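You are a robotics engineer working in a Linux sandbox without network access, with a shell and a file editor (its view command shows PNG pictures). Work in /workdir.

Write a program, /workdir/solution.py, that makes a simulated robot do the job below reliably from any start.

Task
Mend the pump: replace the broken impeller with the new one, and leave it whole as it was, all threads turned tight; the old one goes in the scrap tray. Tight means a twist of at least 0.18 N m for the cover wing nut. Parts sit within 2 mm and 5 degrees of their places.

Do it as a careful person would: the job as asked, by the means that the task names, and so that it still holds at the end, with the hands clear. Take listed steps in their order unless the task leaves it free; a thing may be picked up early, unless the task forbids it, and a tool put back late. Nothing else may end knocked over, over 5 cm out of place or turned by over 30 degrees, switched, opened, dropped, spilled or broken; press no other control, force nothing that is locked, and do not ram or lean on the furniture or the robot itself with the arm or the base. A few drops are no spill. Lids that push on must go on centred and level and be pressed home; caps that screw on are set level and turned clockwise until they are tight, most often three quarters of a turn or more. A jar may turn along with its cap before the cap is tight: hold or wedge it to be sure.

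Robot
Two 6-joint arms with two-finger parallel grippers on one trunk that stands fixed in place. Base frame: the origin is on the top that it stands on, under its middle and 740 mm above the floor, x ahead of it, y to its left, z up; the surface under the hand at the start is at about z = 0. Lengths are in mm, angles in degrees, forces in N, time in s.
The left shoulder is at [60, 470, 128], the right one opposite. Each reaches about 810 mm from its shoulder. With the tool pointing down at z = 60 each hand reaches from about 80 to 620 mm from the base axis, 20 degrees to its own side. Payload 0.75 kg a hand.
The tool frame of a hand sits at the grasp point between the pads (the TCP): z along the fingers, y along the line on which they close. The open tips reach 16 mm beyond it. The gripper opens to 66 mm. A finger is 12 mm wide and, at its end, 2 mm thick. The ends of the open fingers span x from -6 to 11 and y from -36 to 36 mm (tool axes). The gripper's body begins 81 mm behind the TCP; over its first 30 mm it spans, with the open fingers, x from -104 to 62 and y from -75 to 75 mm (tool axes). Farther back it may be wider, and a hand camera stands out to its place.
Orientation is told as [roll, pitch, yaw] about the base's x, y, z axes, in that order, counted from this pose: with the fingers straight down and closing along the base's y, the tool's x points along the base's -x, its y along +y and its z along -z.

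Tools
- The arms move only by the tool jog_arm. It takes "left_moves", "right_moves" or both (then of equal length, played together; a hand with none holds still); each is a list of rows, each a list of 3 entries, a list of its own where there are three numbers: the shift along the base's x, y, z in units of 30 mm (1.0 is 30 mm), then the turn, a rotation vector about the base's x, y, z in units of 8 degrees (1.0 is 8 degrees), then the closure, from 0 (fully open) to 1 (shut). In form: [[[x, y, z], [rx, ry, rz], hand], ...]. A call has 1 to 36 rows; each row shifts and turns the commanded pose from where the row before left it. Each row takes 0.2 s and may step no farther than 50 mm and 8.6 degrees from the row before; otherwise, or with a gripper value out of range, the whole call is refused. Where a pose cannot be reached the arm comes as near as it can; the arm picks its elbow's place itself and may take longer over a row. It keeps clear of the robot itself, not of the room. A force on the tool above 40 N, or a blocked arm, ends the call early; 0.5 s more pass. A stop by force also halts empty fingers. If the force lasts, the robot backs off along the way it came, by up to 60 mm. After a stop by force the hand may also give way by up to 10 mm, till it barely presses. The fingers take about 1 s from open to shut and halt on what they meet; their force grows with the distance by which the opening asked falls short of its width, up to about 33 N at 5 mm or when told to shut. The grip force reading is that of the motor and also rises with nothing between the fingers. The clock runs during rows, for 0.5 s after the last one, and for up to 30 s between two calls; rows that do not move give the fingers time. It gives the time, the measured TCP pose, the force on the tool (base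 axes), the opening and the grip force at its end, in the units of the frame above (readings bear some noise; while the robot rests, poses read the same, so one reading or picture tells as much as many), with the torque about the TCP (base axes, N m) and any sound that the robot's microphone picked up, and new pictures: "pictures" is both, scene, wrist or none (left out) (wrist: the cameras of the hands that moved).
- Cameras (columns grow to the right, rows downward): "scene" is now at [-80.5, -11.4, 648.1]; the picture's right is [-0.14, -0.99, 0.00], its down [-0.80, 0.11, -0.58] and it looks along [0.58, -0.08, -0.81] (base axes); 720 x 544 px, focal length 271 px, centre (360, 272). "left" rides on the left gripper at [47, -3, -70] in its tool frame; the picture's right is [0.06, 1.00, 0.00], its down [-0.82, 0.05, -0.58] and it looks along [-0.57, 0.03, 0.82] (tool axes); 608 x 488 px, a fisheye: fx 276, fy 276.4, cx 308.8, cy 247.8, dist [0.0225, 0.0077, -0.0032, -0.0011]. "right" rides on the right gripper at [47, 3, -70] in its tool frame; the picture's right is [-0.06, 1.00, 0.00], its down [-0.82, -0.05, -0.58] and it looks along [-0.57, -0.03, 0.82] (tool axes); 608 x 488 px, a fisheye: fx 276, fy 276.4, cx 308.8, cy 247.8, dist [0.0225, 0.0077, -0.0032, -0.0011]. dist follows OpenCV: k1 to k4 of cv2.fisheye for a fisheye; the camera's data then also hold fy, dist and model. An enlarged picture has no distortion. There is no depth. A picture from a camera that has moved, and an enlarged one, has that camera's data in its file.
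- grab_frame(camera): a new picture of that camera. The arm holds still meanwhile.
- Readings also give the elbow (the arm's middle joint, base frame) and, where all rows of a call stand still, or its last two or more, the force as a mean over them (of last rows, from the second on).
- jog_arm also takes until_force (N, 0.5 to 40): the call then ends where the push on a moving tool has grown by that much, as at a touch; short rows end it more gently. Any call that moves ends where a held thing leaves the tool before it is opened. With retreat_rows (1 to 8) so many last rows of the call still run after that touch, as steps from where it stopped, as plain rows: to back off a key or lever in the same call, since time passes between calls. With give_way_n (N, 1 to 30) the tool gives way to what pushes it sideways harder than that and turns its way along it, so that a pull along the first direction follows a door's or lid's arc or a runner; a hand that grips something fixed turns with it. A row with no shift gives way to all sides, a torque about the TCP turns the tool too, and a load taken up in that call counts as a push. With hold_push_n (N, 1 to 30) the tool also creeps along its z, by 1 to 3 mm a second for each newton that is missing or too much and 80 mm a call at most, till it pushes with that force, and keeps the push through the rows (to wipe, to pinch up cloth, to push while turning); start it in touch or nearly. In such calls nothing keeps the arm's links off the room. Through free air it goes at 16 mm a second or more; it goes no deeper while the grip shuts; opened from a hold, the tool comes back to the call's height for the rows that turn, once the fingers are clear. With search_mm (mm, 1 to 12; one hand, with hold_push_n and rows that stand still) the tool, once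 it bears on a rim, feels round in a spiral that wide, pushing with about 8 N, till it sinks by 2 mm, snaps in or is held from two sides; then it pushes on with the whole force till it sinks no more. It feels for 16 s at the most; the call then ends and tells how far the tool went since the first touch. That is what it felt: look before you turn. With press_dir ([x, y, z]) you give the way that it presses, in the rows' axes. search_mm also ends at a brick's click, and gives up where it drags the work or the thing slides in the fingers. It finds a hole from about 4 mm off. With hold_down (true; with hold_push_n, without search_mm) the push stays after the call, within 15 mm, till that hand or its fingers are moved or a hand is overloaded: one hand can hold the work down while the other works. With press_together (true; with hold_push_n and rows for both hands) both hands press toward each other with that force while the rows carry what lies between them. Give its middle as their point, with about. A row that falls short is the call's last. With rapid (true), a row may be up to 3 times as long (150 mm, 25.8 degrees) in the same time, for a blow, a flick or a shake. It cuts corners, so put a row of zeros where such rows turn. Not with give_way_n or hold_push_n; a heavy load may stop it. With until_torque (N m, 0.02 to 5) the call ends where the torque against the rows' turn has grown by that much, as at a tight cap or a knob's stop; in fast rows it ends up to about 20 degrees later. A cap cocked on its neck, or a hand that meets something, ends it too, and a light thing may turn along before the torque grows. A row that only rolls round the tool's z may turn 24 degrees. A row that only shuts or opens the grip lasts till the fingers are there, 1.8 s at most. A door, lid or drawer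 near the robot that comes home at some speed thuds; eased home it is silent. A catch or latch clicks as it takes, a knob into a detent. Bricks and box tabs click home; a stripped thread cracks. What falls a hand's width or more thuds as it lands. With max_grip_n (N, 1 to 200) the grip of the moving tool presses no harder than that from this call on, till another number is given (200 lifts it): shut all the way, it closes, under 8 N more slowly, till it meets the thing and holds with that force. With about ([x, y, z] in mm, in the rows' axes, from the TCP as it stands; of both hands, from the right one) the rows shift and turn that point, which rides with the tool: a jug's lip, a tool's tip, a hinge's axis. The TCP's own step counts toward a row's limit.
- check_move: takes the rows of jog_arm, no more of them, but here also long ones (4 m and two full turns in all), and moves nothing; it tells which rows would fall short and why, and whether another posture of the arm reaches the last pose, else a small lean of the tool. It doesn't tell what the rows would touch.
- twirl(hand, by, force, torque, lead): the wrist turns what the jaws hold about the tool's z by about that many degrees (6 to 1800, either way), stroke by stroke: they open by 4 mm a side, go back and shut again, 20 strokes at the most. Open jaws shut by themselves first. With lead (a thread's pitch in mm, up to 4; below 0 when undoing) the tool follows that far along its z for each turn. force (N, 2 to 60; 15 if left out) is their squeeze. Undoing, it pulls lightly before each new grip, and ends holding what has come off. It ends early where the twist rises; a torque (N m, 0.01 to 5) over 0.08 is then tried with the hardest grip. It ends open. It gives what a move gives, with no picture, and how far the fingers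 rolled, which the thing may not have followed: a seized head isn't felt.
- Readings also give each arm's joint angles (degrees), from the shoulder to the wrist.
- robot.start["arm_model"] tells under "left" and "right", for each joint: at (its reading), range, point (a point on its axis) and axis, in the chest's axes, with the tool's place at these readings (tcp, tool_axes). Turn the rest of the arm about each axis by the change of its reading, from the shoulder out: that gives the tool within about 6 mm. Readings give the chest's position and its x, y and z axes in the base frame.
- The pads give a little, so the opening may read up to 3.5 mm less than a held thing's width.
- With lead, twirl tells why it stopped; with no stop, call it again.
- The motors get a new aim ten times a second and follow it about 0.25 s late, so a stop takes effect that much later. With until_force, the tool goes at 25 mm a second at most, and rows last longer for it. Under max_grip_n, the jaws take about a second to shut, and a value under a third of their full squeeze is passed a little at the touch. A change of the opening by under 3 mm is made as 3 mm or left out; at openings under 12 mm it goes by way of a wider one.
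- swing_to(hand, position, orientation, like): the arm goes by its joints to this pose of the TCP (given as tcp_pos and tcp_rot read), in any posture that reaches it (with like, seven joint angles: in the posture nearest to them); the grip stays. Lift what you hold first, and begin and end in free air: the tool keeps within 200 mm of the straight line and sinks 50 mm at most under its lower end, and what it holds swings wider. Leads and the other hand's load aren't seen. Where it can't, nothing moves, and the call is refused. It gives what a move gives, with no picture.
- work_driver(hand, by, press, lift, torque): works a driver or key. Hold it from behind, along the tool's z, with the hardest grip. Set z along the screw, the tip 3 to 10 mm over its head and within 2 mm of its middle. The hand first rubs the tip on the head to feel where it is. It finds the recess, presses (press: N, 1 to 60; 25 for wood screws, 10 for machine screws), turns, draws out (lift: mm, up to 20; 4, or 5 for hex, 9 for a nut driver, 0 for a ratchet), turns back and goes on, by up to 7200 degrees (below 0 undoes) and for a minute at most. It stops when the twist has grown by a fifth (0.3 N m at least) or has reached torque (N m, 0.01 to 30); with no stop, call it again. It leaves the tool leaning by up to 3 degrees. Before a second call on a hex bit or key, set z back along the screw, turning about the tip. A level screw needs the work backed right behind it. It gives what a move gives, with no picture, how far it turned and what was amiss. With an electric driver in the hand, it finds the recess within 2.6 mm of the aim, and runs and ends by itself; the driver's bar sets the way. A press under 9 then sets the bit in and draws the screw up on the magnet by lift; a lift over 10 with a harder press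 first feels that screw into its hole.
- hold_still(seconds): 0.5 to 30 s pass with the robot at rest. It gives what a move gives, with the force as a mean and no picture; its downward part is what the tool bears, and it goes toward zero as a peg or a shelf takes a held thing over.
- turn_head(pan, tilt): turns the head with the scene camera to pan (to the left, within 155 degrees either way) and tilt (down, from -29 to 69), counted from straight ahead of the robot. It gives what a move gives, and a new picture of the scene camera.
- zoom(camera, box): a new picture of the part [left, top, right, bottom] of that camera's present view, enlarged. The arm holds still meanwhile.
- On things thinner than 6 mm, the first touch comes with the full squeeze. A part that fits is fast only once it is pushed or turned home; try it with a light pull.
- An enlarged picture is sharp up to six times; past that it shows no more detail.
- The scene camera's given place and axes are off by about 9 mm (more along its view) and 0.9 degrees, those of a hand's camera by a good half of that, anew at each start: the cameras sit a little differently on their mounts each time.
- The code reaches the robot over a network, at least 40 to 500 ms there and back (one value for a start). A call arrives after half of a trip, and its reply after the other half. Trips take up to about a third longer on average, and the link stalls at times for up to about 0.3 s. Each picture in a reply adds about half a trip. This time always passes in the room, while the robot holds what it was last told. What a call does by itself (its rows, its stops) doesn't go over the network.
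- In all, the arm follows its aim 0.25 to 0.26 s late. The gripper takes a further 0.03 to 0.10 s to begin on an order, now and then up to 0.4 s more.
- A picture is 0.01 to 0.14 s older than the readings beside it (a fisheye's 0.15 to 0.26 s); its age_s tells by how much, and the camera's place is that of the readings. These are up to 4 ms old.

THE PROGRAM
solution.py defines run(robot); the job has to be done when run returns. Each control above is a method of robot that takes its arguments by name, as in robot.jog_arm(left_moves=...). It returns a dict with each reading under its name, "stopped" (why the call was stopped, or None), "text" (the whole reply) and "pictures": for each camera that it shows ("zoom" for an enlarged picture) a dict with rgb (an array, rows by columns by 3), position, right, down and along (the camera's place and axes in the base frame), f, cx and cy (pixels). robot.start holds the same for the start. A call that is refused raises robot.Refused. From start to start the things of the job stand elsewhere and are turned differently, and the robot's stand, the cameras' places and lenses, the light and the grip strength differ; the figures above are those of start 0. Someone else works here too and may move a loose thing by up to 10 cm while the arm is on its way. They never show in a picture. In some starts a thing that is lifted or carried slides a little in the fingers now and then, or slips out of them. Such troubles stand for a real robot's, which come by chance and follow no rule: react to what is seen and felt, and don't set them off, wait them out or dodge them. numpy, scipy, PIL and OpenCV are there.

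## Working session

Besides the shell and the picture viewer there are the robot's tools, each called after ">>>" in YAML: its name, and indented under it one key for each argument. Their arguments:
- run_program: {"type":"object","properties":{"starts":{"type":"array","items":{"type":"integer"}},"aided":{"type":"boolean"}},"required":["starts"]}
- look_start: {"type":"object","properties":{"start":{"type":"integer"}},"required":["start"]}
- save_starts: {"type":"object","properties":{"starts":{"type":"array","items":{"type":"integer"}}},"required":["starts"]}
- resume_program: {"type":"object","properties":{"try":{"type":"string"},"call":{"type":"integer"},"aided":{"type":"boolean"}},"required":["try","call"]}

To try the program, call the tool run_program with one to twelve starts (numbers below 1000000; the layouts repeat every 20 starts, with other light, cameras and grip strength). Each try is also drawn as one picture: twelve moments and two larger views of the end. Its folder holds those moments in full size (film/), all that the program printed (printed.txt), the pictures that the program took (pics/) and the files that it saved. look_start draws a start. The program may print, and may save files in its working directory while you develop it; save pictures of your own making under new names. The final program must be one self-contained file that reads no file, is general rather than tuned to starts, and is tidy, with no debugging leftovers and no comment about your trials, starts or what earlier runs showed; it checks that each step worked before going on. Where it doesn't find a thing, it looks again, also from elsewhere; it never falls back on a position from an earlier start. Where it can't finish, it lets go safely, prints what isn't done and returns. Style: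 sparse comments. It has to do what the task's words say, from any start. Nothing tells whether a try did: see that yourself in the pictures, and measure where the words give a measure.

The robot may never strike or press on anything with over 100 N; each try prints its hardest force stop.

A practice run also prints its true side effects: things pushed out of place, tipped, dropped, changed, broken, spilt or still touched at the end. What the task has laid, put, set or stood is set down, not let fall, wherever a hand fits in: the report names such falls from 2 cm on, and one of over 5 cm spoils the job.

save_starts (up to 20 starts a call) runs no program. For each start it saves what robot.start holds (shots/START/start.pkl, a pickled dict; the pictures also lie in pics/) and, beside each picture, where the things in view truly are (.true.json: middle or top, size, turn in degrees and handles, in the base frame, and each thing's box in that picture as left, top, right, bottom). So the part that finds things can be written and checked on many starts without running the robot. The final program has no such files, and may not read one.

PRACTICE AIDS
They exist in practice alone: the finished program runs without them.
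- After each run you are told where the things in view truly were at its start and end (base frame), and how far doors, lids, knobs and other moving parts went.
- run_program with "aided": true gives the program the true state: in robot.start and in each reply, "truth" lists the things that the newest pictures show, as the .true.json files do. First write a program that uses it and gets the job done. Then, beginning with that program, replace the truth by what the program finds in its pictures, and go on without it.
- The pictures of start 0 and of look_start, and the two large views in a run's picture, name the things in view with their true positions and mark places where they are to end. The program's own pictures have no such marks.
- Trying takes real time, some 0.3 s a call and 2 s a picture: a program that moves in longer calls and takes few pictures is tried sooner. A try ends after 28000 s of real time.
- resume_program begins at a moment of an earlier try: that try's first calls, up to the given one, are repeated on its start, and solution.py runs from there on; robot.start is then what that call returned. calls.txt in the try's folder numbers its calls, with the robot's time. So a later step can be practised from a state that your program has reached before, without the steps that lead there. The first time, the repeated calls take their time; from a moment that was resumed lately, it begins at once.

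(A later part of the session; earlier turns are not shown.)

View /workdir/tmp/a.jpg

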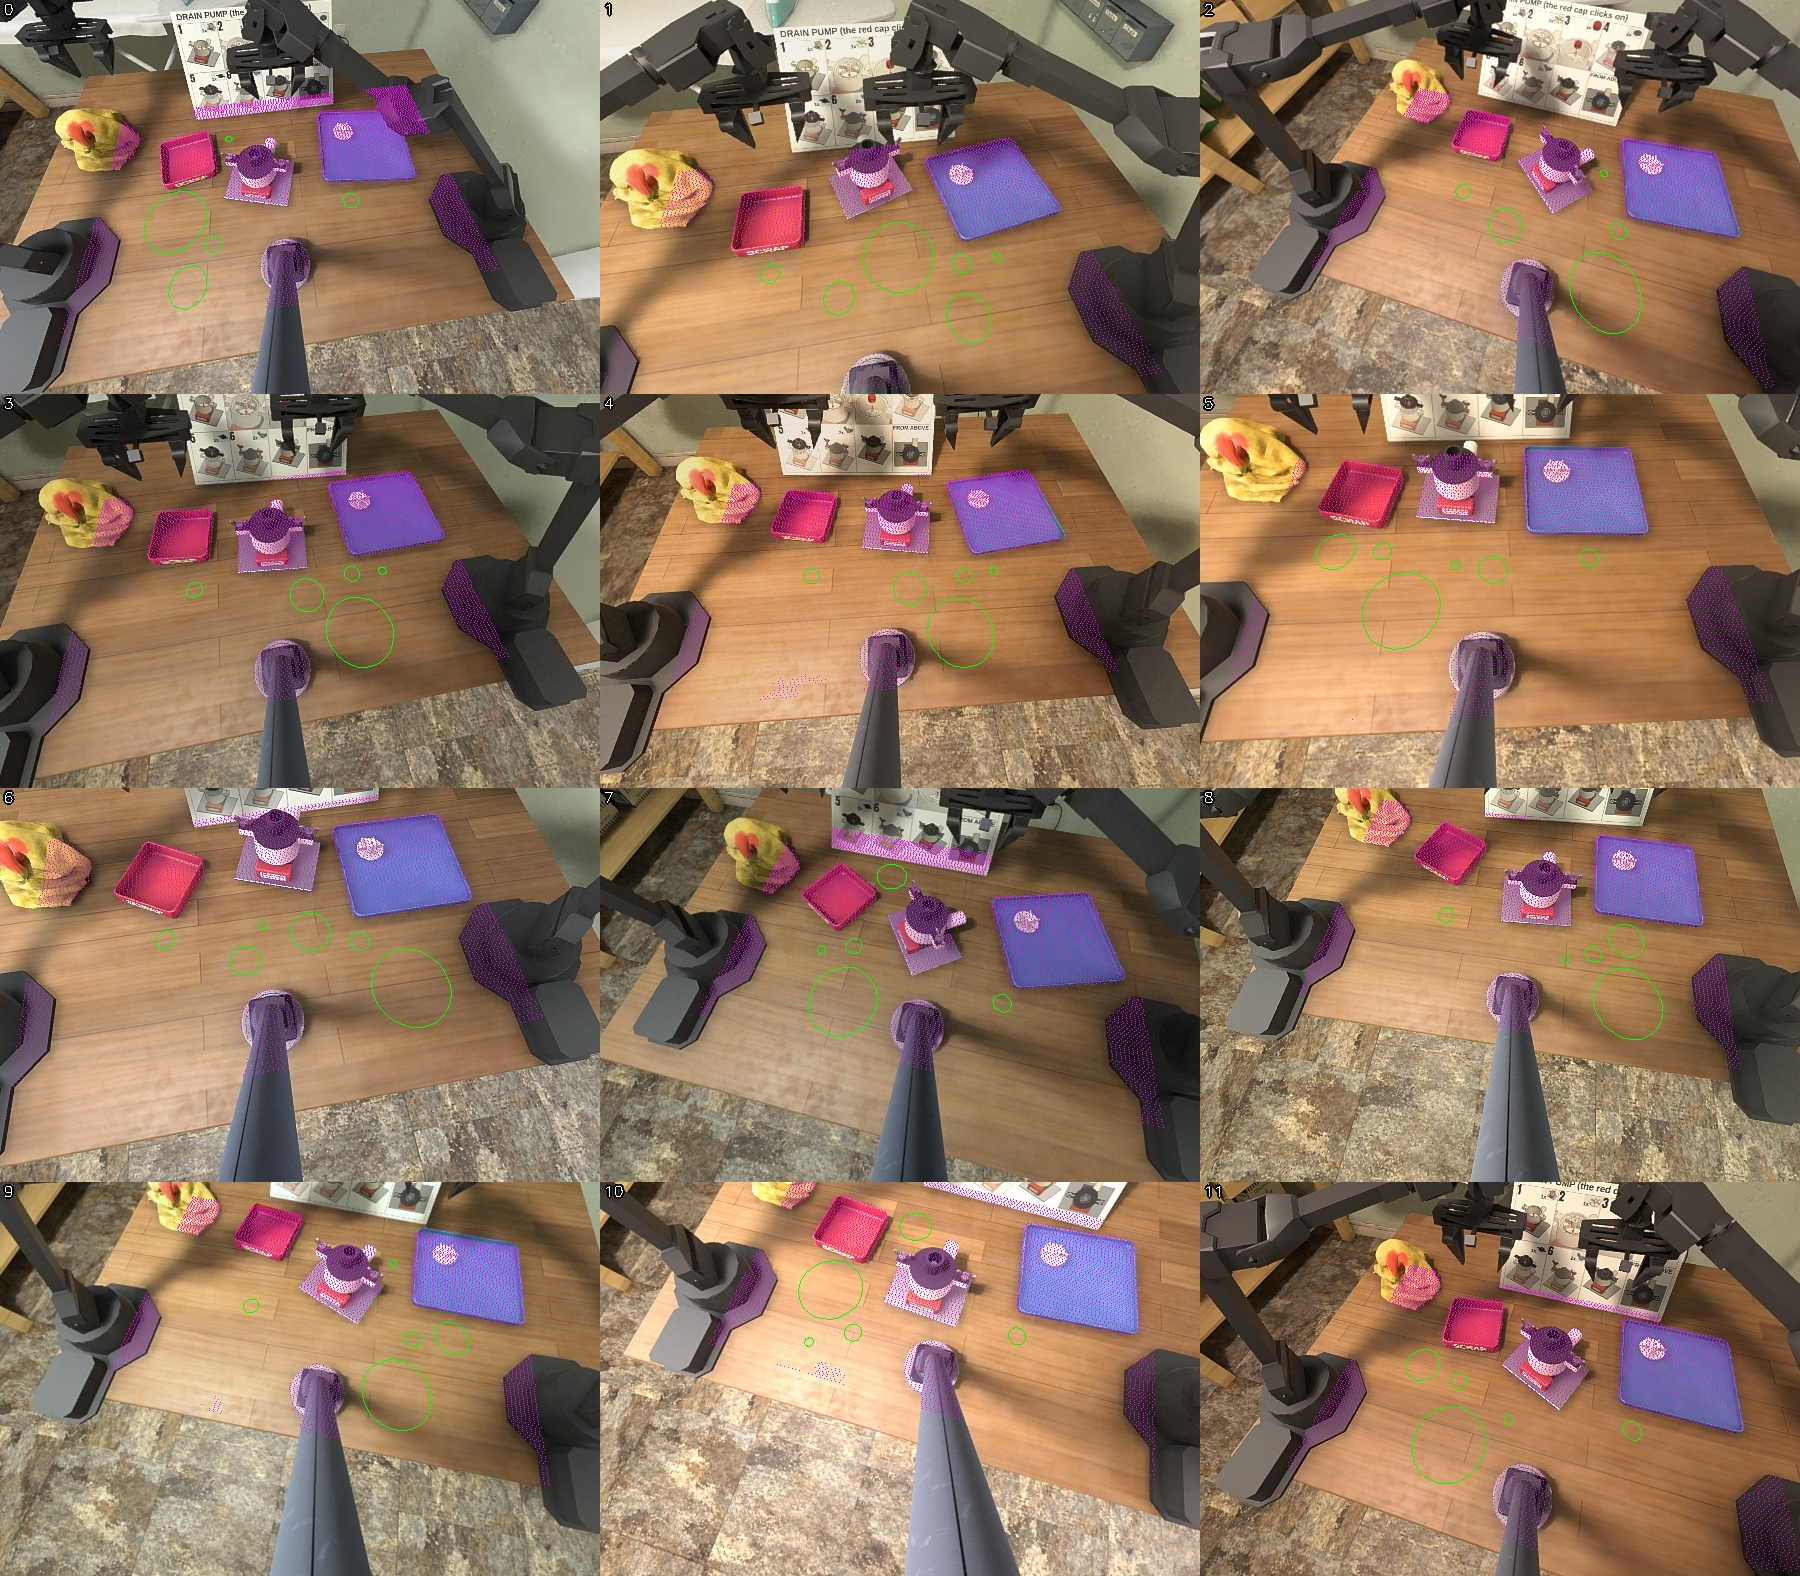

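```bash
cd /workdir; ls; wc -l src/*; cat mk.sh; cat src/a_base.py src/b_arm.py
```

```text
b.sh
build.sh
mk.sh
old
pics
runs
shots
solution.py
src
start0
tmp
  103 src/a_base.py
  246 src/b_arm.py
  275 src/c_sight.py
  195 src/d_parts.py
   94 src/dev.py
  182 src/e_hand.py
  139 src/f_find.py
  426 src/g_job.py
   21 src/kin0.py
  104 src/vis0.py
   69 src/x_dev.py
   20 src/y_run.py
 1874 total
#!/bin/bash
# mk.sh [resume checkpoint|-] [until] [tries] [finish] [extra file]
cd /workdir; R=${1:--}; [ "$R" = - ] && R=None || R="'/workdir/runs/$R'"
echo "RESUME, UNTIL, TRIES, FINISH = $R, ${2:-99}, ${3:-5}, ${4:-1}" > tmp/cfg.py
./build.sh src/a_base.py src/b_arm.py src/c_sight.py src/d_parts.py src/e_hand.py src/f_find.py src/g_job.py src/x_dev.py tmp/cfg.py src/y_run.py $5; python3 -c "import solution" && python3 -m pyflakes solution.py 2>/dev/null | head
import itertools

import cv2
import numpy as np
from scipy.optimize import least_squares
from scipy.spatial import ConvexHull
from scipy.spatial.transform import Rotation as Rot

DOWN = np.diag([-1.0, 1.0, -1.0])
JOINTS = [0, 1, 3, 4, 5, 6]


class Failed(Exception):
    pass


class Stopped(Failed):
    pass


def norm(v):
    return float(np.linalg.norm(v))


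def unit(v):
    return np.asarray(v, float) / (norm(v) + 1e-12)


def wrap(angle, period=360.0):
    return (angle + period / 2) % period - period / 2


def rot(vector):
    return cv2.Rodrigues(np.radians(np.asarray(vector, float)))[0]


def rotvec(R):
    return Rot.from_matrix(R).as_rotvec(degrees=True)


def rz(angle):
    return rot([0, 0, angle])


def turn_onto(a, b):
    axis = np.cross(unit(a), unit(b))
    return rot(unit(axis) * np.degrees(np.arctan2(norm(axis), unit(a) @ unit(b))))


def pose(p=(0, 0, 0), R=None):
    T = np.eye(4)
    T[:3, 3] = p
    if R is not None:
        T[:3, :3] = R
    return T


def up(dz):
    return pose((0, 0, dz))


def inv(T):
    return pose(-T[:3, :3].T @ T[:3, 3], T[:3, :3].T)


def apply(T, points):
    return np.asarray(points, float) @ T[:3, :3].T + T[:3, 3]


def nudge(x):
    return pose(x[:3], rot(x[3:]))


def gap(A, B):
    return np.r_[A[:3, 3] - B[:3, 3], rotvec(A[:3, :3] @ B[:3, :3].T)]


def heading(T):
    return float(np.degrees(np.arctan2(T[1, 0] - T[0, 1], T[0, 0] + T[1, 1])))


def lean(T):
    return float(np.degrees(np.arccos(np.clip(T[2, 2], -1, 1))))


def upright(p, yaw=0.0):
    return pose(p, rz(yaw))


def spun(angle):
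    return pose(R=rz(angle))


def levelled(T, pivot=0.0):
    """The same pose without its lean, which is taken out about a point on its axis."""
    return upright(apply(T, [0, 0, pivot]) - [0, 0, pivot], heading(T))


def nearest_rotation(M):
    u, _, v = np.linalg.svd(M)
    return u @ v


from a_base import *

class Chain:
    def __init__(self, model, chest):
        self.at = np.array(model['at'])[JOINTS]
        self.points = np.array(model['point'])[JOINTS] + chest
        self.axes = np.array([unit(model['axis'][j]) for j in JOINTS])
        self.home = pose(np.array(model['tcp']) + chest, nearest_rotation(np.array(model['tool_axes']).T))

    def walk(self, q):
        T, axes, points = np.eye(4), [], []
        for axis, point, angle in zip(self.axes, self.points, q - self.at):
            axes.append(T[:3, :3] @ axis)
            points.append(apply(T, point))
            R = rot(axis * angle)
            T = T @ pose(point - R @ point, R)
        return T @ self.home, np.array(axes), np.array(points)

    def forward(self, q):
        return self.walk(q)[0]

    def jacobian(self, q, tip=(0, 0, 0)):
        T, axes, points = self.walk(q)
        return np.vstack([np.radians(np.cross(axes, apply(T, tip) - points).T), axes.T])

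    def inverse(self, T, q):
        q, weight = np.array(q, float), np.array([1, 1, 1, 5, 5, 5.0])
        for _ in range(40):
            J = self.jacobian(q) * weight[:, None]
            step = np.linalg.solve(J.T @ J + 0.005 * np.eye(6), J.T @ (weight * gap(T, self.forward(q))))
            q += step * min(1, 20 / (np.abs(step).max() + 1e-9))
            if np.abs(step).max() < 2e-3:
                break
        return q


def tool_pose(spec):
    """A spec is [x, y, z, lean about x, lean about y, yaw]; its yaw counts whole turns."""
    return pose(spec[:3], rot([spec[3], spec[4], 0]) @ rz(spec[5]) @ DOWN)


def tool_spec(T, near_yaw):
    tilt = turn_onto([0, 0, -1], T[:3, 2])
    yaw = heading(tilt.T @ T[:3, :3] @ DOWN)
    return np.r_[T[:3, 3], rotvec(tilt)[:2], near_yaw + wrap(yaw - near_yaw)]


def closure_for(width):
    return float(np.clip(1 - width / 66, 0, 1))


class Arm:
    """One arm, driven by joint angles with its friction fed forward."""

    FRICTION = np.array([0.13, 1.10, 0.33, 0.14, 0.16, 0.18])
    SAG = np.array([0.0, -0.55, 0.15, 0.0, -0.75, 0.0])
    JITTER = np.array([0.07, 0.12, 0.17, 0.09, 0.15, 0.12])
    STIFFNESS = np.array([0.75, 1.8, 3.7, 0.4, 0.45, 0.12])
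    REACH = 601.0
    ROLL = 168.0

    def __init__(self, link, side):
        self.link, self.side = link, side
        start = link.robot.start
        self.chain = Chain(start['arm_model'][side], np.array([0, 0, round(start['chest position'][2])]))
        self.sign = np.sign(self.chain.axes[0, 2])
        self.shoulder = self.chain.points[1]
        self.offsets, self.base = np.zeros(6), np.zeros(3)
        self.q = self.chain.at.copy()
        self.read(start)
        self.aim = pose(self.reported[:3, 3], DOWN) if lean(self.reported @ pose(R=DOWN)) < 3 else self.reported
        self.closure = 0.0
        self.bias, self.held, self.doubt = self.SAG.copy(), self.q.copy(), np.full(6, 0.2)

    def read(self, reply):
        R = Rot.from_euler('xyz', reply[self.side + '_tcp_rot'], degrees=True).as_matrix()
        self.reported = pose(reply[self.side + '_tcp_pos'], R @ DOWN)
        angles = np.array(reply[self.side + '_joint angles'])[JOINTS]
        fine = np.linalg.solve(self._normal(angles), self._weighted(angles).T @ (
            gap(self.reported, self.chain.forward(angles)) * [10, 10, 10, 25, 25, 25]))
        self.q = angles + fine
        self.width = reply[self.side + '_gripper_width']
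        self.force = np.array(reply.get(self.side + '_mean force', reply[self.side + '_ft_force']))
        self.moment = np.array(reply[self.side + '_moment'])

    def _weighted(self, q):
        return self.chain.jacobian(q) * np.array([10, 10, 10, 25, 25, 25.0])[:, None]

    def _normal(self, q):
        J = self._weighted(q)
        return J.T @ J + 400 * np.eye(6)

    def tool(self, q=None):
        return pose(self.base) @ self.chain.forward((self.q if q is None else q) + self.offsets)

    def spec(self, q=None):
        q = self.q if q is None else q
        return tool_spec(self.tool(q), self.sign * (q[0] - q[5]))

    def bearing(self, p):
        """The yaw at which the wrist's roll is in the middle of its range, with the tool over p."""
        d = np.asarray(p)[:2] - self.shoulder[:2]
        return float(np.degrees(np.arctan2(d[1], d[0])))

    def stretch(self, spec):
        T = tool_pose(spec)
        wrist = self.chain.walk(self.q)[2][4]
        return norm(apply(T, [0, 0, -norm(wrist - self.chain.forward(self.q)[:3, 3])]) - self.base - self.shoulder)

    def solve(self, spec, seed=None):
        seed = np.array(self.q if seed is None else seed)
        seed[0] = self.sign * self.bearing(spec)
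        seed[5] = seed[0] - self.sign * spec[5]
        seed[2] = max(seed[2], 30)
        return self.chain.inverse(pose(-self.base) @ tool_pose(spec), seed + self.offsets) - self.offsets

    def reaches(self, spec, margin=0.0):
        if self.stretch(spec) > 612:
            return False
        q = self.solve(spec)
        points = self.chain.walk(q)[2]
        return (norm(gap(self.tool(q), tool_pose(spec))) < 0.3 and norm(points[4] - points[1]) < self.REACH - margin
                and q[2] > 12 and abs(q[5]) < self.ROLL + 3 and -100 < q[4] < 123 and -95 < q[1] < 66)

    def within_reach(self, spec):
        """The same place, with the tool leaning outward as far as the arm's length asks for."""
        out = rz(self.bearing(spec)) @ [0, -1, 0]
        for angle in range(0, 41, 2):
            leaning = np.asarray(spec, float) + np.r_[0, 0, 0, angle * out[:2], 0]
            if self.stretch(leaning) < self.REACH:
                return leaning
        raise Failed('the %s arm does not reach that far' % self.side)

    def drive(self, aims, closures=None, **options):
        """Sends joint aims as rows; returns the last reply."""
        limit = 24.0 if options.get('rapid') else 8.2
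        rows, poses, last = [], [], self.aim
        for q, self.closure in zip(aims, closures or [self.closure] * len(aims)):
            T = self.chain.forward(q + self.bias)
            d = gap(T, last)
            n = int(max(norm(d[:3]) / 45, norm(d[3:]) / limit)) + 1
            rows += [[(d[:3] / 30 / n).tolist(), (d[3:] / 8 / n).tolist(), float(self.closure)]] * n
            poses += [T] * n
            last = T
        for k in range(0, len(rows), 36):
            reply = self.link.call('jog_arm', **{self.side + '_moves': rows[k:k + 36]}, pictures='none', **options)
            self.aim = poses[k:k + 36][-1]
            if reply['stopped']:
                self.forget()
                raise Stopped(reply['stopped'])
        return reply

    def forget(self):
        """After a stop the robot's command lies somewhere near where the arm stands."""
        self.aim, self.held = self.chain.forward(self.q + self.bias), self.q.copy()
        self.doubt = np.full(6, 1.0)

    def follow(self, path, learn=True, load=0.0, rest=1, **options):
        """Plays joint waypoints; a joint that has nowhere to go keeps its aim."""
        path = np.array(path)
        steps = np.diff(np.vstack([self.q, path]), axis=0)
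        sense = np.zeros_like(steps)
        for k in range(len(path)):
            ahead = steps[k:k + 3].sum(0)
            sense[k] = np.where(np.abs(ahead) > 0.02, np.sign(ahead), sense[k - 1] if k else 0)
        moved = sense[-1] != 0
        aims = np.where(sense != 0, path + sense * self.FRICTION, self.held) + load
        reply = self.drive(list(aims) + [aims[-1]] * rest, **options)
        self.doubt += 2e-4 * np.abs(steps).sum() ** 2 / (1 + np.abs(steps).sum() / 40) + 1e-3
        self.held = np.where(moved, path[-1], self.held)
        if learn:
            gain = moved * self.doubt / (self.doubt + self.JITTER ** 2)
            shift = gain * np.clip(path[-1] - self.q, -3, 3)
            self.bias, self.held, self.doubt = self.bias + shift, self.held - shift, self.doubt * (1 - gain)
        return reply

    def line(self, specs, pace=28.0, spin=8.0):
        here, q, path = self.spec(), self.q, []
        for spec in specs:
            d = np.asarray(spec, float) - here
            n = int(max(norm(d[:3]) / pace, norm(d[3:]) / spin)) + 1
            for k in range(1, n + 1):
                q = self.solve(here + d * k / n, q)
                path.append(q)
            here = here + d
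        return path

    def go(self, *specs, pace=28.0, spin=8.0, **options):
        if spin > 8:
            options['rapid'] = True
        return self.follow(self.line(specs, pace, spin), **options)

    def settle(self, spec, tip=(0, 0, 0), within=(0.4, 1.0, 0.7, 1.0), tries=10):
        """Trims the pose with as few joints as help; within: sideways, height, lean, yaw."""
        goal = tool_pose(spec) @ pose(tip)
        scale = np.array(within, float)[[0, 0, 1, 2, 2, 3]]
        for k in range(tries + 1):
            e = gap(goal, self.tool() @ pose(tip)) / scale
            miss = max(norm(e[:2]), abs(e[2]), norm(e[3:5]), abs(e[5]))
            if miss < 1 + 0.06 * k or k == tries:
                self.trims = k
                return miss
            if k > 1 and norm(e[:3] * scale[:3]) > 6:
                raise Failed('the %s arm is held back' % self.side)
            J = self.chain.jacobian(self.q + self.offsets, tip) / scale[:, None]
            noise = ((J * self.JITTER) ** 2).sum(0)
            best, step = np.inf, None
            for use in itertools.product((False, True), repeat=6):
                use = np.array(use)
                if use.any():
                    x = np.zeros(6)
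                    x[use] = np.linalg.solve(J[:, use].T @ J[:, use] + 0.1 * np.eye(use.sum()), J[:, use].T @ e)
                    cost = ((e - J @ x) ** 2).sum() + noise[use].sum()
                    if cost < best:
                        best, step = cost, x
            n = int(np.abs(step).max() / 2) + 1
            self.follow([self.q + step * (i + 1) / n for i in range(n)])

    def jaws(self, width):
        self.closure = closure_for(width)
        self.drive([self.held])

    def roll(self, angle, width=None, step=23.0, **options):
        """Takes the opening, then turns the last joint alone, counter-clockwise seen from above."""
        closure = self.closure if width is None else closure_for(width)
        turn = np.r_[np.zeros(5), -self.sign * angle]
        n = int(abs(angle) / step) + 1
        shares = [0] * (2 * (width is not None)) + [k / n for k in range(1, n + 1)] + [1]
        start, self.held = self.held, self.held + turn
        if step > 8:
            options['rapid'] = True
        return self.drive([start + turn * share for share in shares], [self.closure] + [closure] * (len(shares) - 1), **options)

    def effort(self, force, tip=(0, 0, 0)):
        """By how much the joints' aims have to lead for the tool to exert this force."""
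        return np.degrees(self.chain.jacobian(self.q + self.offsets, tip)[:3].T @ force) / 1000 / self.STIFFNESS

    def bear(self, force, tip=(0, 0, 0)):
        """Makes the tool exert this force where it stands."""
        self.drive([self.held + self.effort(force, tip)] * 3)

    def ease(self):
        self.held = self.q.copy()
        self.drive([self.held] * 2)
```

```bash
cd /workdir; cat src/c_sight.py src/d_parts.py
```

```text
from a_base import *


class Shape:
    """The edges of a thing, and the solids that hide edges."""

    def __init__(self, step):
        self.step = step
        self.points, self.tangents = np.zeros((0, 3)), np.zeros((0, 3))
        self.faces = np.zeros((0, 2, 4))
        self.walls, self.rounds, self.hulls = [], [], []

    def _add(self, points, tangents, faces=((0, 0, 0, 1), (0, 0, 0, -1))):
        self.points, self.tangents = np.vstack([self.points, points]), np.vstack([self.tangents, tangents])
        self.faces = np.vstack([self.faces, np.tile(faces, (len(points), 1, 1))])

    def ring(self, r, z, x=0.0, y=0.0, least=20):
        a = np.linspace(0, 2 * np.pi, max(least, int(2 * np.pi * r / self.step)), endpoint=False)
        self._add(np.c_[x + r * np.cos(a), y + r * np.sin(a), z + 0 * a], np.c_[-np.sin(a), np.cos(a), 0 * a])

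    def line(self, *corners, **between):
        for a, b in zip(np.array(corners[:-1], float), np.array(corners[1:], float)):
            n = max(1, round(norm(b - a) / self.step))
            self._add(a + np.outer((np.arange(n) + 0.5) / n, b - a), np.tile(unit(b - a), (n, 1)), **between)

    def frame(self, x, y, z):
        self.line((-x, -y, z), (x, -y, z), (x, y, z), (-x, y, z), (-x, -y, z))

    def round(self, r, low, high, x=0.0, bore=0.0, outline=True):
        self.rounds.append((x, r, bore, low, high))
        if outline:
            self.walls.append((x, r, low, high))

    def hull(self, corners, outline=False):
        solid = ConvexHull(corners)
        self.hulls.append(np.unique(solid.equations.round(6), axis=0))
        for (i, k), j in np.ndenumerate(solid.neighbors if outline else []):
            if j > i and norm(solid.equations[i] - solid.equations[j]) > 1e-2:
                self.line(*solid.points[np.sort(np.delete(solid.simplices[i], k))], faces=solid.equations[[i, j]])

    def block(self, low, high, outline=False):
        self.hull(list(itertools.product(*zip(low, high))), outline)

    def edges(self, eye):
        shown = (self.faces @ np.r_[eye, 1]).prod(1) < 0
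        points, tangents = [self.points[shown]], [self.tangents[shown]]
        for x, r, low, high in self.walls:
            d = eye[:2] - (x, 0)
            if norm(d) > 1.1 * r:
                n = max(2, round((high - low) / self.step))
                for side in (1, -1):
                    a = np.arctan2(d[1], d[0]) + side * np.arccos(r / norm(d))
                    z = low + (high - low) * (np.arange(n) + 0.5) / n
                    points.append(np.c_[x + r * np.cos(a) + 0 * z, r * np.sin(a) + 0 * z, z])
                    tangents.append(np.tile([0, 0, 1.0], (n, 1)))
        return np.vstack(points), np.vstack(tangents)

    def hides(self, eye, points, skin=0.25):
        d = points - eye
        d = np.where(np.abs(d) < 1e-9, 1e-9, d)
        hidden = np.zeros(len(points), bool)
        for x, r, bore, low, high in self.rounds:
            o = eye[:2] - (x, 0)
            a, b = (d[:, :2] ** 2).sum(1), d[:, :2] @ o
            root = np.sqrt(np.maximum(b * b - a * (o @ o - (r - skin) ** 2), 0))
            ends = (np.array([[low + skin], [high - skin]]) - eye[2]) / d[:, 2]
            enter = np.maximum(np.maximum((-b - root) / a, ends.min(0)), 0)
            leave = np.minimum(np.minimum((-b + root) / a, ends.max(0)), 1)
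            widest = np.maximum(a * enter ** 2 + 2 * b * enter, a * leave ** 2 + 2 * b * leave) + o @ o
            hidden |= (enter < leave) & (widest > (bore + skin) ** 2 * (bore > 0))
        for planes in self.hulls:
            rate = d @ planes[:, :3].T + 1e-12
            t = -(planes[:, :3] @ eye + planes[:, 3] + skin) / rate
            hidden |= np.where(rate < 0, t, 0).max(1).clip(0) < np.where(rate > 0, t, 1).min(1).clip(None, 1)
        return hidden


class View:
    """A picture, the pose of its camera, and the (shape, pose) pairs that stand in front of things."""

    BINS = 12

    def __init__(self, picture, T, blinds=()):
        self.T, self.rgb, self.blinds = T, picture['rgb'], list(blinds)
        self.f = np.array([picture['f'], picture.get('fy', picture['f'])])
        self.centre = np.array([picture['cx'], picture['cy']]) - 0.5
        self.dist = np.r_[np.array(picture['dist'])[::-1], 1] if picture.get('model') == 'fisheye' else None
        self.size = np.array(self.rgb.shape[1::-1])
        self.image = cv2.GaussianBlur(np.sqrt(self.rgb.astype(np.float32) + 8) * 16, (0, 0), 0.8)
        self._maps = {}

    def project(self, points):
        p = (np.asarray(points, float) - self.T[:3, 3]) @ self.T[:3, :3]
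        if self.dist is None:
            return p[..., :2] / np.maximum(p[..., 2:], 1e-3) * self.f + self.centre
        r = np.hypot(p[..., 0], p[..., 1]) + 1e-9
        t = np.minimum(np.arctan2(r, p[..., 2]), 1.5)
        return p[..., :2] * (t * np.polyval(self.dist, t * t) / r)[..., None] * self.f + self.centre

    def ray(self, pixels):
        m = (np.asarray(pixels, float) - self.centre) / self.f
        r = np.linalg.norm(m, axis=-1, keepdims=True) + 1e-9
        t = np.arctan(r)
        for _ in range(8 * (self.dist is not None)):
            t = r / np.polyval(self.dist, np.minimum(t * t, 2.2))
        return np.concatenate([m * np.sin(t) / r, np.cos(t)], -1) @ self.T[:3, :3].T

    def on_plane(self, pixels, z):
        d = self.ray(pixels)
        return self.T[:3, 3] + d * (z - self.T[2, 3]) / np.minimum(d[..., 2:], -1e-3)

    def scale(self, p):
        return self.f[0] / norm(p - self.T[:3, 3])

    def inside(self, pixels, rim=4):
        ok = ((pixels > rim) & (pixels < self.size - 1 - rim)).all(-1)
        return ok if self.dist is None else ok & (np.linalg.norm(pixels - self.centre, axis=-1) < 300 - rim)

    def clear(self, points, others=(), skin=0.25):
        """Which of these points nothing hides."""
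        seen = self.inside(self.project(points))
        for items, margin in ((others, skin), (self.blinds, -0.4)):
            for shape, T in items:
                back = inv(T)
                seen &= ~shape.hides(apply(back, self.T[:3, 3]), apply(back, points), margin)
        return seen

    def outline(self, items, others=()):
        """Visible edge points of the items, with their pixels and the edges' normals in the picture."""
        points, tangents = [], []
        for shape, T in items:
            p, t = shape.edges(apply(inv(T), self.T[:3, 3]))
            points.append(apply(T, p))
            tangents.append(t @ T[:3, :3].T)
        points, tangents = np.vstack(points), np.vstack(tangents)
        seen = self.clear(points, list(items) + list(others))
        points, pixels = points[seen], self.project(points[seen])
        along = self.project(points + 0.1 * tangents[seen]) - pixels
        along /= np.linalg.norm(along, axis=1, keepdims=True) + 1e-9
        return points, pixels, np.c_[-along[:, 1], along[:, 0]]

    def sample(self, image, pixels):
        pixels = pixels.astype(np.float32)
        return cv2.remap(image, pixels[..., 0], pixels[..., 1], cv2.INTER_LINEAR, borderMode=cv2.BORDER_REPLICATE)

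    def match(self, pixels, normals, reach):
        """For each pixel, the offset along its normal to the likeliest edge, and a weight."""
        o = np.arange(-np.ceil(reach) - 1, np.ceil(reach) + 1.01, 0.5)
        across = pixels[:, None] + o[None, :, None] * normals[:, None]
        along = np.c_[normals[:, 1], -normals[:, 0]][:, None]
        profile = sum(self.sample(self.image, across + k * along) for k in (-1, 0, 1)) / 3
        o, slope = o[2:-2], np.linalg.norm(profile[:, 3:-1] - profile[:, 1:-3], axis=2)
        peaks = np.zeros_like(slope)
        peaks[:, 1:-1] = slope[:, 1:-1] * ((slope[:, 1:-1] >= slope[:, :-2]) & (slope[:, 1:-1] > slope[:, 2:]))
        merit = np.sqrt(np.minimum(peaks, 40)) * np.exp(-0.5 * (o / (0.6 * reach)) ** 2) * (peaks > 3.5)
        rows, best = np.arange(len(slope)), np.clip(merit.argmax(1), 1, len(o) - 2)
        a, b, c = (slope[rows, best + k] for k in (-1, 0, 1))
        offset = o[best] + 0.25 * np.clip((a - c) / np.minimum(a - 2 * b + c, -1e-6), -2, 2)
        return offset, (merit.max(1) > 0) * np.minimum(b / 15, 1)

    def edge_maps(self, spread):
        """How much each pixel's surroundings look like an edge, for each direction of the edge's normal."""
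        if spread not in self._maps:
            dx, dy = cv2.Sobel(self.image, -1, 1, 0) / 8, cv2.Sobel(self.image, -1, 0, 1) / 8
            maps = []
            for a in np.arange(self.BINS) * np.pi / self.BINS:
                across = np.linalg.norm(dx * np.cos(a) + dy * np.sin(a), axis=2)
                along = np.linalg.norm(dy * np.cos(a) - dx * np.sin(a), axis=2)
                edge = np.clip((across - 2 * along - 1) / 6, 0, 1).astype(np.float32)
                maps.append(cv2.GaussianBlur(cv2.dilate(edge, np.ones((spread, spread))), (0, 0), 0.3 + spread / 3))
            self._maps[spread] = np.array(maps) - 0.5 * np.roll(maps, self.BINS // 2, 0)
        return self._maps[spread]

    def score(self, pixels, normals, spread=3):
        """The edge likeness of outlines, given as pixels of shape (tries, points, 2)."""
        bins = np.round(np.arctan2(normals[:, 1], normals[:, 0]) / np.pi * self.BINS).astype(int) % self.BINS
        at = np.clip(pixels + 0.5, 0, self.size - 1).astype(int)
        return self.edge_maps(spread)[bins, at[..., 1], at[..., 0]].mean(-1)


class Fit:
    def __init__(self, T, quality=0.0, information=None):
        self.T, self.quality, self.information = T, quality, information


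def carried(items, T):
    return [(shape, T @ local) for shape, local in items]


def fit(views, items, T, sigma, reaches=(3, 2, 1.2, 0.8, 0.5), others=(), least=50):
    """Moves a rigid group of items onto the edges in the views; sigma and the result are in the group's own axes."""
    prior, stiffness = T, np.diag(1 / np.asarray(sigma, float) ** 2)
    for reach in reaches:
        marks = []
        for view in views:
            points, pixels, normals = view.outline(carried(items, T), others)
            if len(points) > 5:
                span = max(2.0, reach * view.scale(points.mean(0)))
                offset, weight = view.match(pixels, normals, span)
                marks.append((view, apply(inv(T), points), pixels + offset[:, None] * normals, normals, weight, span))
        if not marks:
            return Fit(T)
        for _ in range(3):
            H, b, hits = np.zeros((6, 6)), stiffness @ gap(inv(prior) @ T, np.eye(4)), []
            for view, local, target, normals, weight, span in marks:
                r, *moved = (((view.project(apply(T, local + d)) - target) * normals).sum(1)
                             for d in np.vstack([np.zeros(3), 0.01 * np.eye(3)]))
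                slope = (np.array(moved) - r).T / 0.01
                J = np.hstack([slope, np.radians(np.cross(local, slope))])
                w = 16 * weight / (span ** 2 + 16 * r ** 2)
                H += J.T @ (J * w[:, None])
                b += J.T @ (w * r)
                hits.append((np.abs(r) < 0.45 * span) & (weight > 0))
            T = T @ nudge(-np.linalg.solve(H + stiffness, b))
    hits = np.concatenate(hits)
    return Fit(T, hits.sum() / max(len(hits), least), H)


def best_few(scores, places, count, apart):
    picked = []
    scores = np.array(scores, float)
    while len(picked) < count and scores.max() > 0:
        picked.append(int(scores.argmax()))
        scores[np.linalg.norm(places - places[picked[-1]], axis=1) < apart] = 0
    return picked


def slide(view, items, T, reach, count=3, others=()):
    """Poses at which the outline, shifted in the picture by up to reach pixels, lies best on edges."""
    _, pixels, normals = view.outline(carried(items, T), others)
    if len(pixels) < 10:
        return []
    shifts = np.array(list(itertools.product(np.arange(-reach, reach + 1, 2), repeat=2)))
    middle, found = pixels.mean(0), []
    for k in best_few(view.score(pixels + shifts[:, None], normals, 5), shifts, count, 8):
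        turn = turn_onto(view.ray(middle), view.ray(middle + shifts[k]))
        found.append(pose(view.T[:3, 3] - turn @ view.T[:3, 3], turn) @ T)
    return found


def sweep(view, items, poses, radius, count=3, others=()):
    """The best of the poses, each shifted along the table by up to radius."""
    distance = norm(poses[0][:3, 3] - view.T[:3, 3])
    grain, cells = max(0.6, 1.4 * distance / view.f[0]), int(radius / (0.1 * distance)) + 1
    half = radius / cells
    shifts = np.array(list(itertools.product(np.arange(-half, half + grain / 2, grain), repeat=2)))
    tries = []
    for T, x, y in itertools.product(poses, *[np.arange(half - radius, radius, 2 * half)] * 2):
        T = pose((x, y, 0)) @ T
        points, pixels, normals = view.outline(carried(items, T), others)
        if len(points) > 30:
            some = np.linspace(0, len(points) - 1, min(len(points), 120)).astype(int)
            slope = np.array([view.project(points[some] + d) - pixels[some] for d in np.eye(3)[:2]])
            scores = view.score(pixels[some] + np.tensordot(shifts, slope, 1), normals[some])
            tries += [(scores[k], pose((*shifts[k], 0)) @ T) for k in best_few(scores, shifts, 2, 4 * grain)]
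    if not tries:
        return []
    places = np.array([apply(T, [[12, 0, 0], [0, 0, 12]]).ravel() for _, T in tries])
    return [tries[k][1] for k in best_few([score for score, _ in tries], places, count, 6 * grain)]


def best_fit(view, items, starts, sigma, others=()):
    fits = [fit([view], items, T, sigma, others=others) for T in starts]
    return max(fits, key=lambda found: found.quality, default=Fit(pose()))


def scan(view, items, T, sigma, radius, turns=(0,), others=()):
    """Fits the items near T; unless that fits well, also tries them shifted and turned."""
    found = fit([view], items, T, sigma, others=others)
    if found.quality < 0.8:
        starts = sweep(view, items, [T @ spun(angle) for angle in turns], radius, others=others)
        found = max(found, best_fit(view, items, starts, sigma, others), key=lambda f: f.quality)
    return found


from c_sight import *


def finger_edges(width):
    s = Shape(2.0)
    for side in (1, -1):
        for chain in ([(9.24, 0.37, 14.45), (20.41, 25.4, -42)], [(10.1, 0, 9.45), (19.62, 5.78, -42)],
                      [(10.11, 0, 15.45), (-1.53, 0, 15.45), (-24.94, 6.51, -50)]):
            s.line(*[(x, side * (width / 2 + y), z) for x, y, z in chain])
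    return s


def finger_solids(width):
    tip, waist, root = (-1.5, 10.1, 0, 1.2, 15.5), (-22, 20.4, 5.7, 25.4, -42), (-28, 31, 6.5, 33, -50)
    s = Shape(1)
    for side in (1, -1):
        for cuts in ((tip, waist), (waist, root, root[:4] + (-85,))):
            s.hull([(x, side * (width / 2 + y), cut[4]) for cut in cuts for x in cut[:2] for y in cut[2:4]])
    return s


def body_shape():
    s = Shape(2.5)
    s.frame(79.8, 59.7, 6.3)
    for r, z in ((42.95, 56), (42.95, 105), (39.15, 105), (38.1, 104), (33.85, 100), (33.85, 58.2)):
        s.ring(r, z)
    s.round(42.95, 56, 100, bore=33.85)
    s.round(42.95, 100, 105, bore=38.4, outline=False)
    s.round(42.95, 56, 58.2, outline=False)
    for k in (1, -1):
        s.block((k * 41, -9.9, 90), (k * 69.9, 9.9, 103.8), True)
    s.block((-35, -52, 0), (35, 45, 45))
    s.block((10, 33, 62), (36, 78, 92))
    return s


def pin_shape(low, high):
    s = Shape(0.5)
    s.ring(2.03, high)
    s.ring(2.98, high - 1.05)
    s.round(2.98, low, high - 1.05)
    return s


def tray_shape():
    s = Shape(4)
    for k in range(4):
        for half, z in ((65, 35), (62, 35), (64, 0)):
            s.line(*apply(spun(90 * k), [(half, -52, z), (half, 52, z)]))
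        s.hull(apply(spun(90 * k), list(itertools.product((62, 65), (-62, 62), (0, 35)))))
    s.block((-63, -63, 0), (63, 63, 4))
    return s


def nut_shape():
    s = Shape(1)
    for r, z in ((7.82, 0), (7.82, 9.05), (3.33, 9.05)):
        s.ring(r, z)
    s.round(7.82, 0, 9.05)
    wing = ((4.8, 8.6), (11.4, 18.9), (14.6, 19.5), (17.4, 17.8), (17.9, 12.2), (11.7, 4.2), (7, 3.3))
    for k in (1, -1):
        s.hull([(k * x, y, z) for x, z in wing for y in (2, -2)], True)
    return s


def cover_shape():
    s = Shape(2)
    for r, z in ((43, 5), (16.1, 40), (11.8, 40)):
        s.ring(r, z)
    s.round(43, 0, 5, outline=False)
    s.round(16, 5, 40, bore=11.8, outline=False)
    for k in (1, -1):
        s.line((k * 42.5, 9.8, 5), (k * 70, 9.8, 5), (k * 70, -9.8, 5), (k * 42.5, -9.8, 5))
        s.ring(3.93, 5, k * 60)
    s.block((-70, -9.8, 0), (70, 9.8, 5))
    return s


def screen_shape():
    s = Shape(1.5)
    s.ring(37.3, 2.5)
    s.ring(5.05, 24)
    s.round(37.3, 0, 2.5, outline=False)
    s.round(7.1, 2.5, 21.5)
    for count, r in ((10, 12.8), (16, 20.6), (22, 28.4)):
        for a in np.linspace(0, 2 * np.pi, count, endpoint=False):
            s.ring(2.5, 2.5, r * np.cos(a), r * np.sin(a), least=6)
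    return s


def cap_shape():
    s = Shape(1)
    for r, z in ((7, 14), (8.95, 12.5), (8.95, 0)):
        s.ring(r, z)
    s.round(8.95, 0, 12.5)
    return s


def impeller_shape(vanes):
    s = Shape(1.5)
    for r, z in ((28, 2.5), (9, 24), (3.3, 24)):
        s.ring(r, z)
    s.round(28, 0, 2.5, outline=False)
    s.round(9, 2.5, 24)
    vane = [(x, y, z) for x, top in ((9, 13.7), (27.9, 11.6)) for y in (1.25, -1.25) for z in (2, top)]
    for k in range(vanes):
        s.hull(apply(spun(60 * k), vane), True)
    return s


class Thing:
    """period: the turn after which it looks the same; redness: the range of log(red / green) on its patch."""

    redness, patch = (-9, 9), (0, 0)

    def __init__(self):
        self.T, self.lost = pose((250, 0, 0)), True

    def items(self):
        return [(self.shape, pose())]

    def turns(self):
        return np.arange(0, self.period, min(20, 400 / self.radius))

    def has_its_colour(self, view, T):
        a = np.linspace(0, 2 * np.pi, 24)
        points = apply(T, np.c_[self.patch[0] * np.cos(a), self.patch[0] * np.sin(a), self.patch[1] + 0 * a])
        colour = np.log(view.sample(view.rgb, view.project(points)[None])[0] + 4.0)
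        return self.redness[0] < np.median(colour[:, 0] - colour[:, 1]) < self.redness[1]


class Tray(Thing):
    name, shape, radius, height, period = 'scrap tray', tray_shape(), 85, 35, 90
    redness, patch = (0.5, 9), (35, 4)


class Part(Thing):
    """tip, twist, ahead: how it is gripped; entry: how far over its seat it meets its guide."""

    twist, ahead = 0, 3.0

    def __init__(self, x=0.0, mounted=True):
        super().__init__()
        self.seat = pose((x, 0, self.level))
        self.local = self.seat if mounted else None
        self.grasp = inv(spun(self.twist) @ pose((self.ahead, 0, self.tip + 15.5), DOWN))


class Nut(Part):
    name, shape, radius, height, period = 'wing nut', nut_shape(), 18, 20, 180
    level, entry, tip, opening, width, ahead = 110, 8.2, 2.2, 43, 14.3, 0.8


class Cover(Part):
    name, shape, radius, height, period = 'cover', cover_shape(), 70, 40, 180
    level, entry, tip, opening, width, twist = 105, 13.2, 20, 50, 31, 90


class Screen(Part):
    name, shape, radius, height, period = 'lint screen', screen_shape(), 38, 24, 180
    level, entry, tip, opening, width = 100, 5, 9, 32, 12.5


class Cap(Part):
    name, shape, radius, height, period = 'red cap', cap_shape(), 9, 14, 1
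    level, entry, tip, opening, width = 84, 8.1, 3, 30, 16.5
    redness, patch = (0.3, 9), (7.5, 13.5)


class NewImpeller(Part):
    name, shape, radius, height, period = 'new impeller', impeller_shape(6), 28, 24, 60
    level, entry, tip, opening, width = 60, 32.1, 16, 30, 16.5
    redness, patch = (-9, 0.17), (6, 24)


class OldImpeller(NewImpeller):
    name, shape, period = 'broken impeller', impeller_shape(0), 1
    redness = (0.1, 0.6)


class Pump(Thing):
    name, shape, radius, height, period = 'pump', body_shape(), 85, 145, 360
    stud, shaft = pin_shape(104, 118.2), pin_shape(60, 92.1)

    def __init__(self, parts):
        super().__init__()
        self.parts = parts

    def items(self):
        mounted = [part for part in self.parts if part.local is not None]
        lid = max([part.level for part in mounted if part.radius > 35], default=0)
        return ([(self.shape, pose()), (self.shaft, pose())] + [(self.stud, pose((x, 0, 0))) for x in (60, -60)]
                + [(part.shape, part.local) for part in mounted if part.level >= lid])
```

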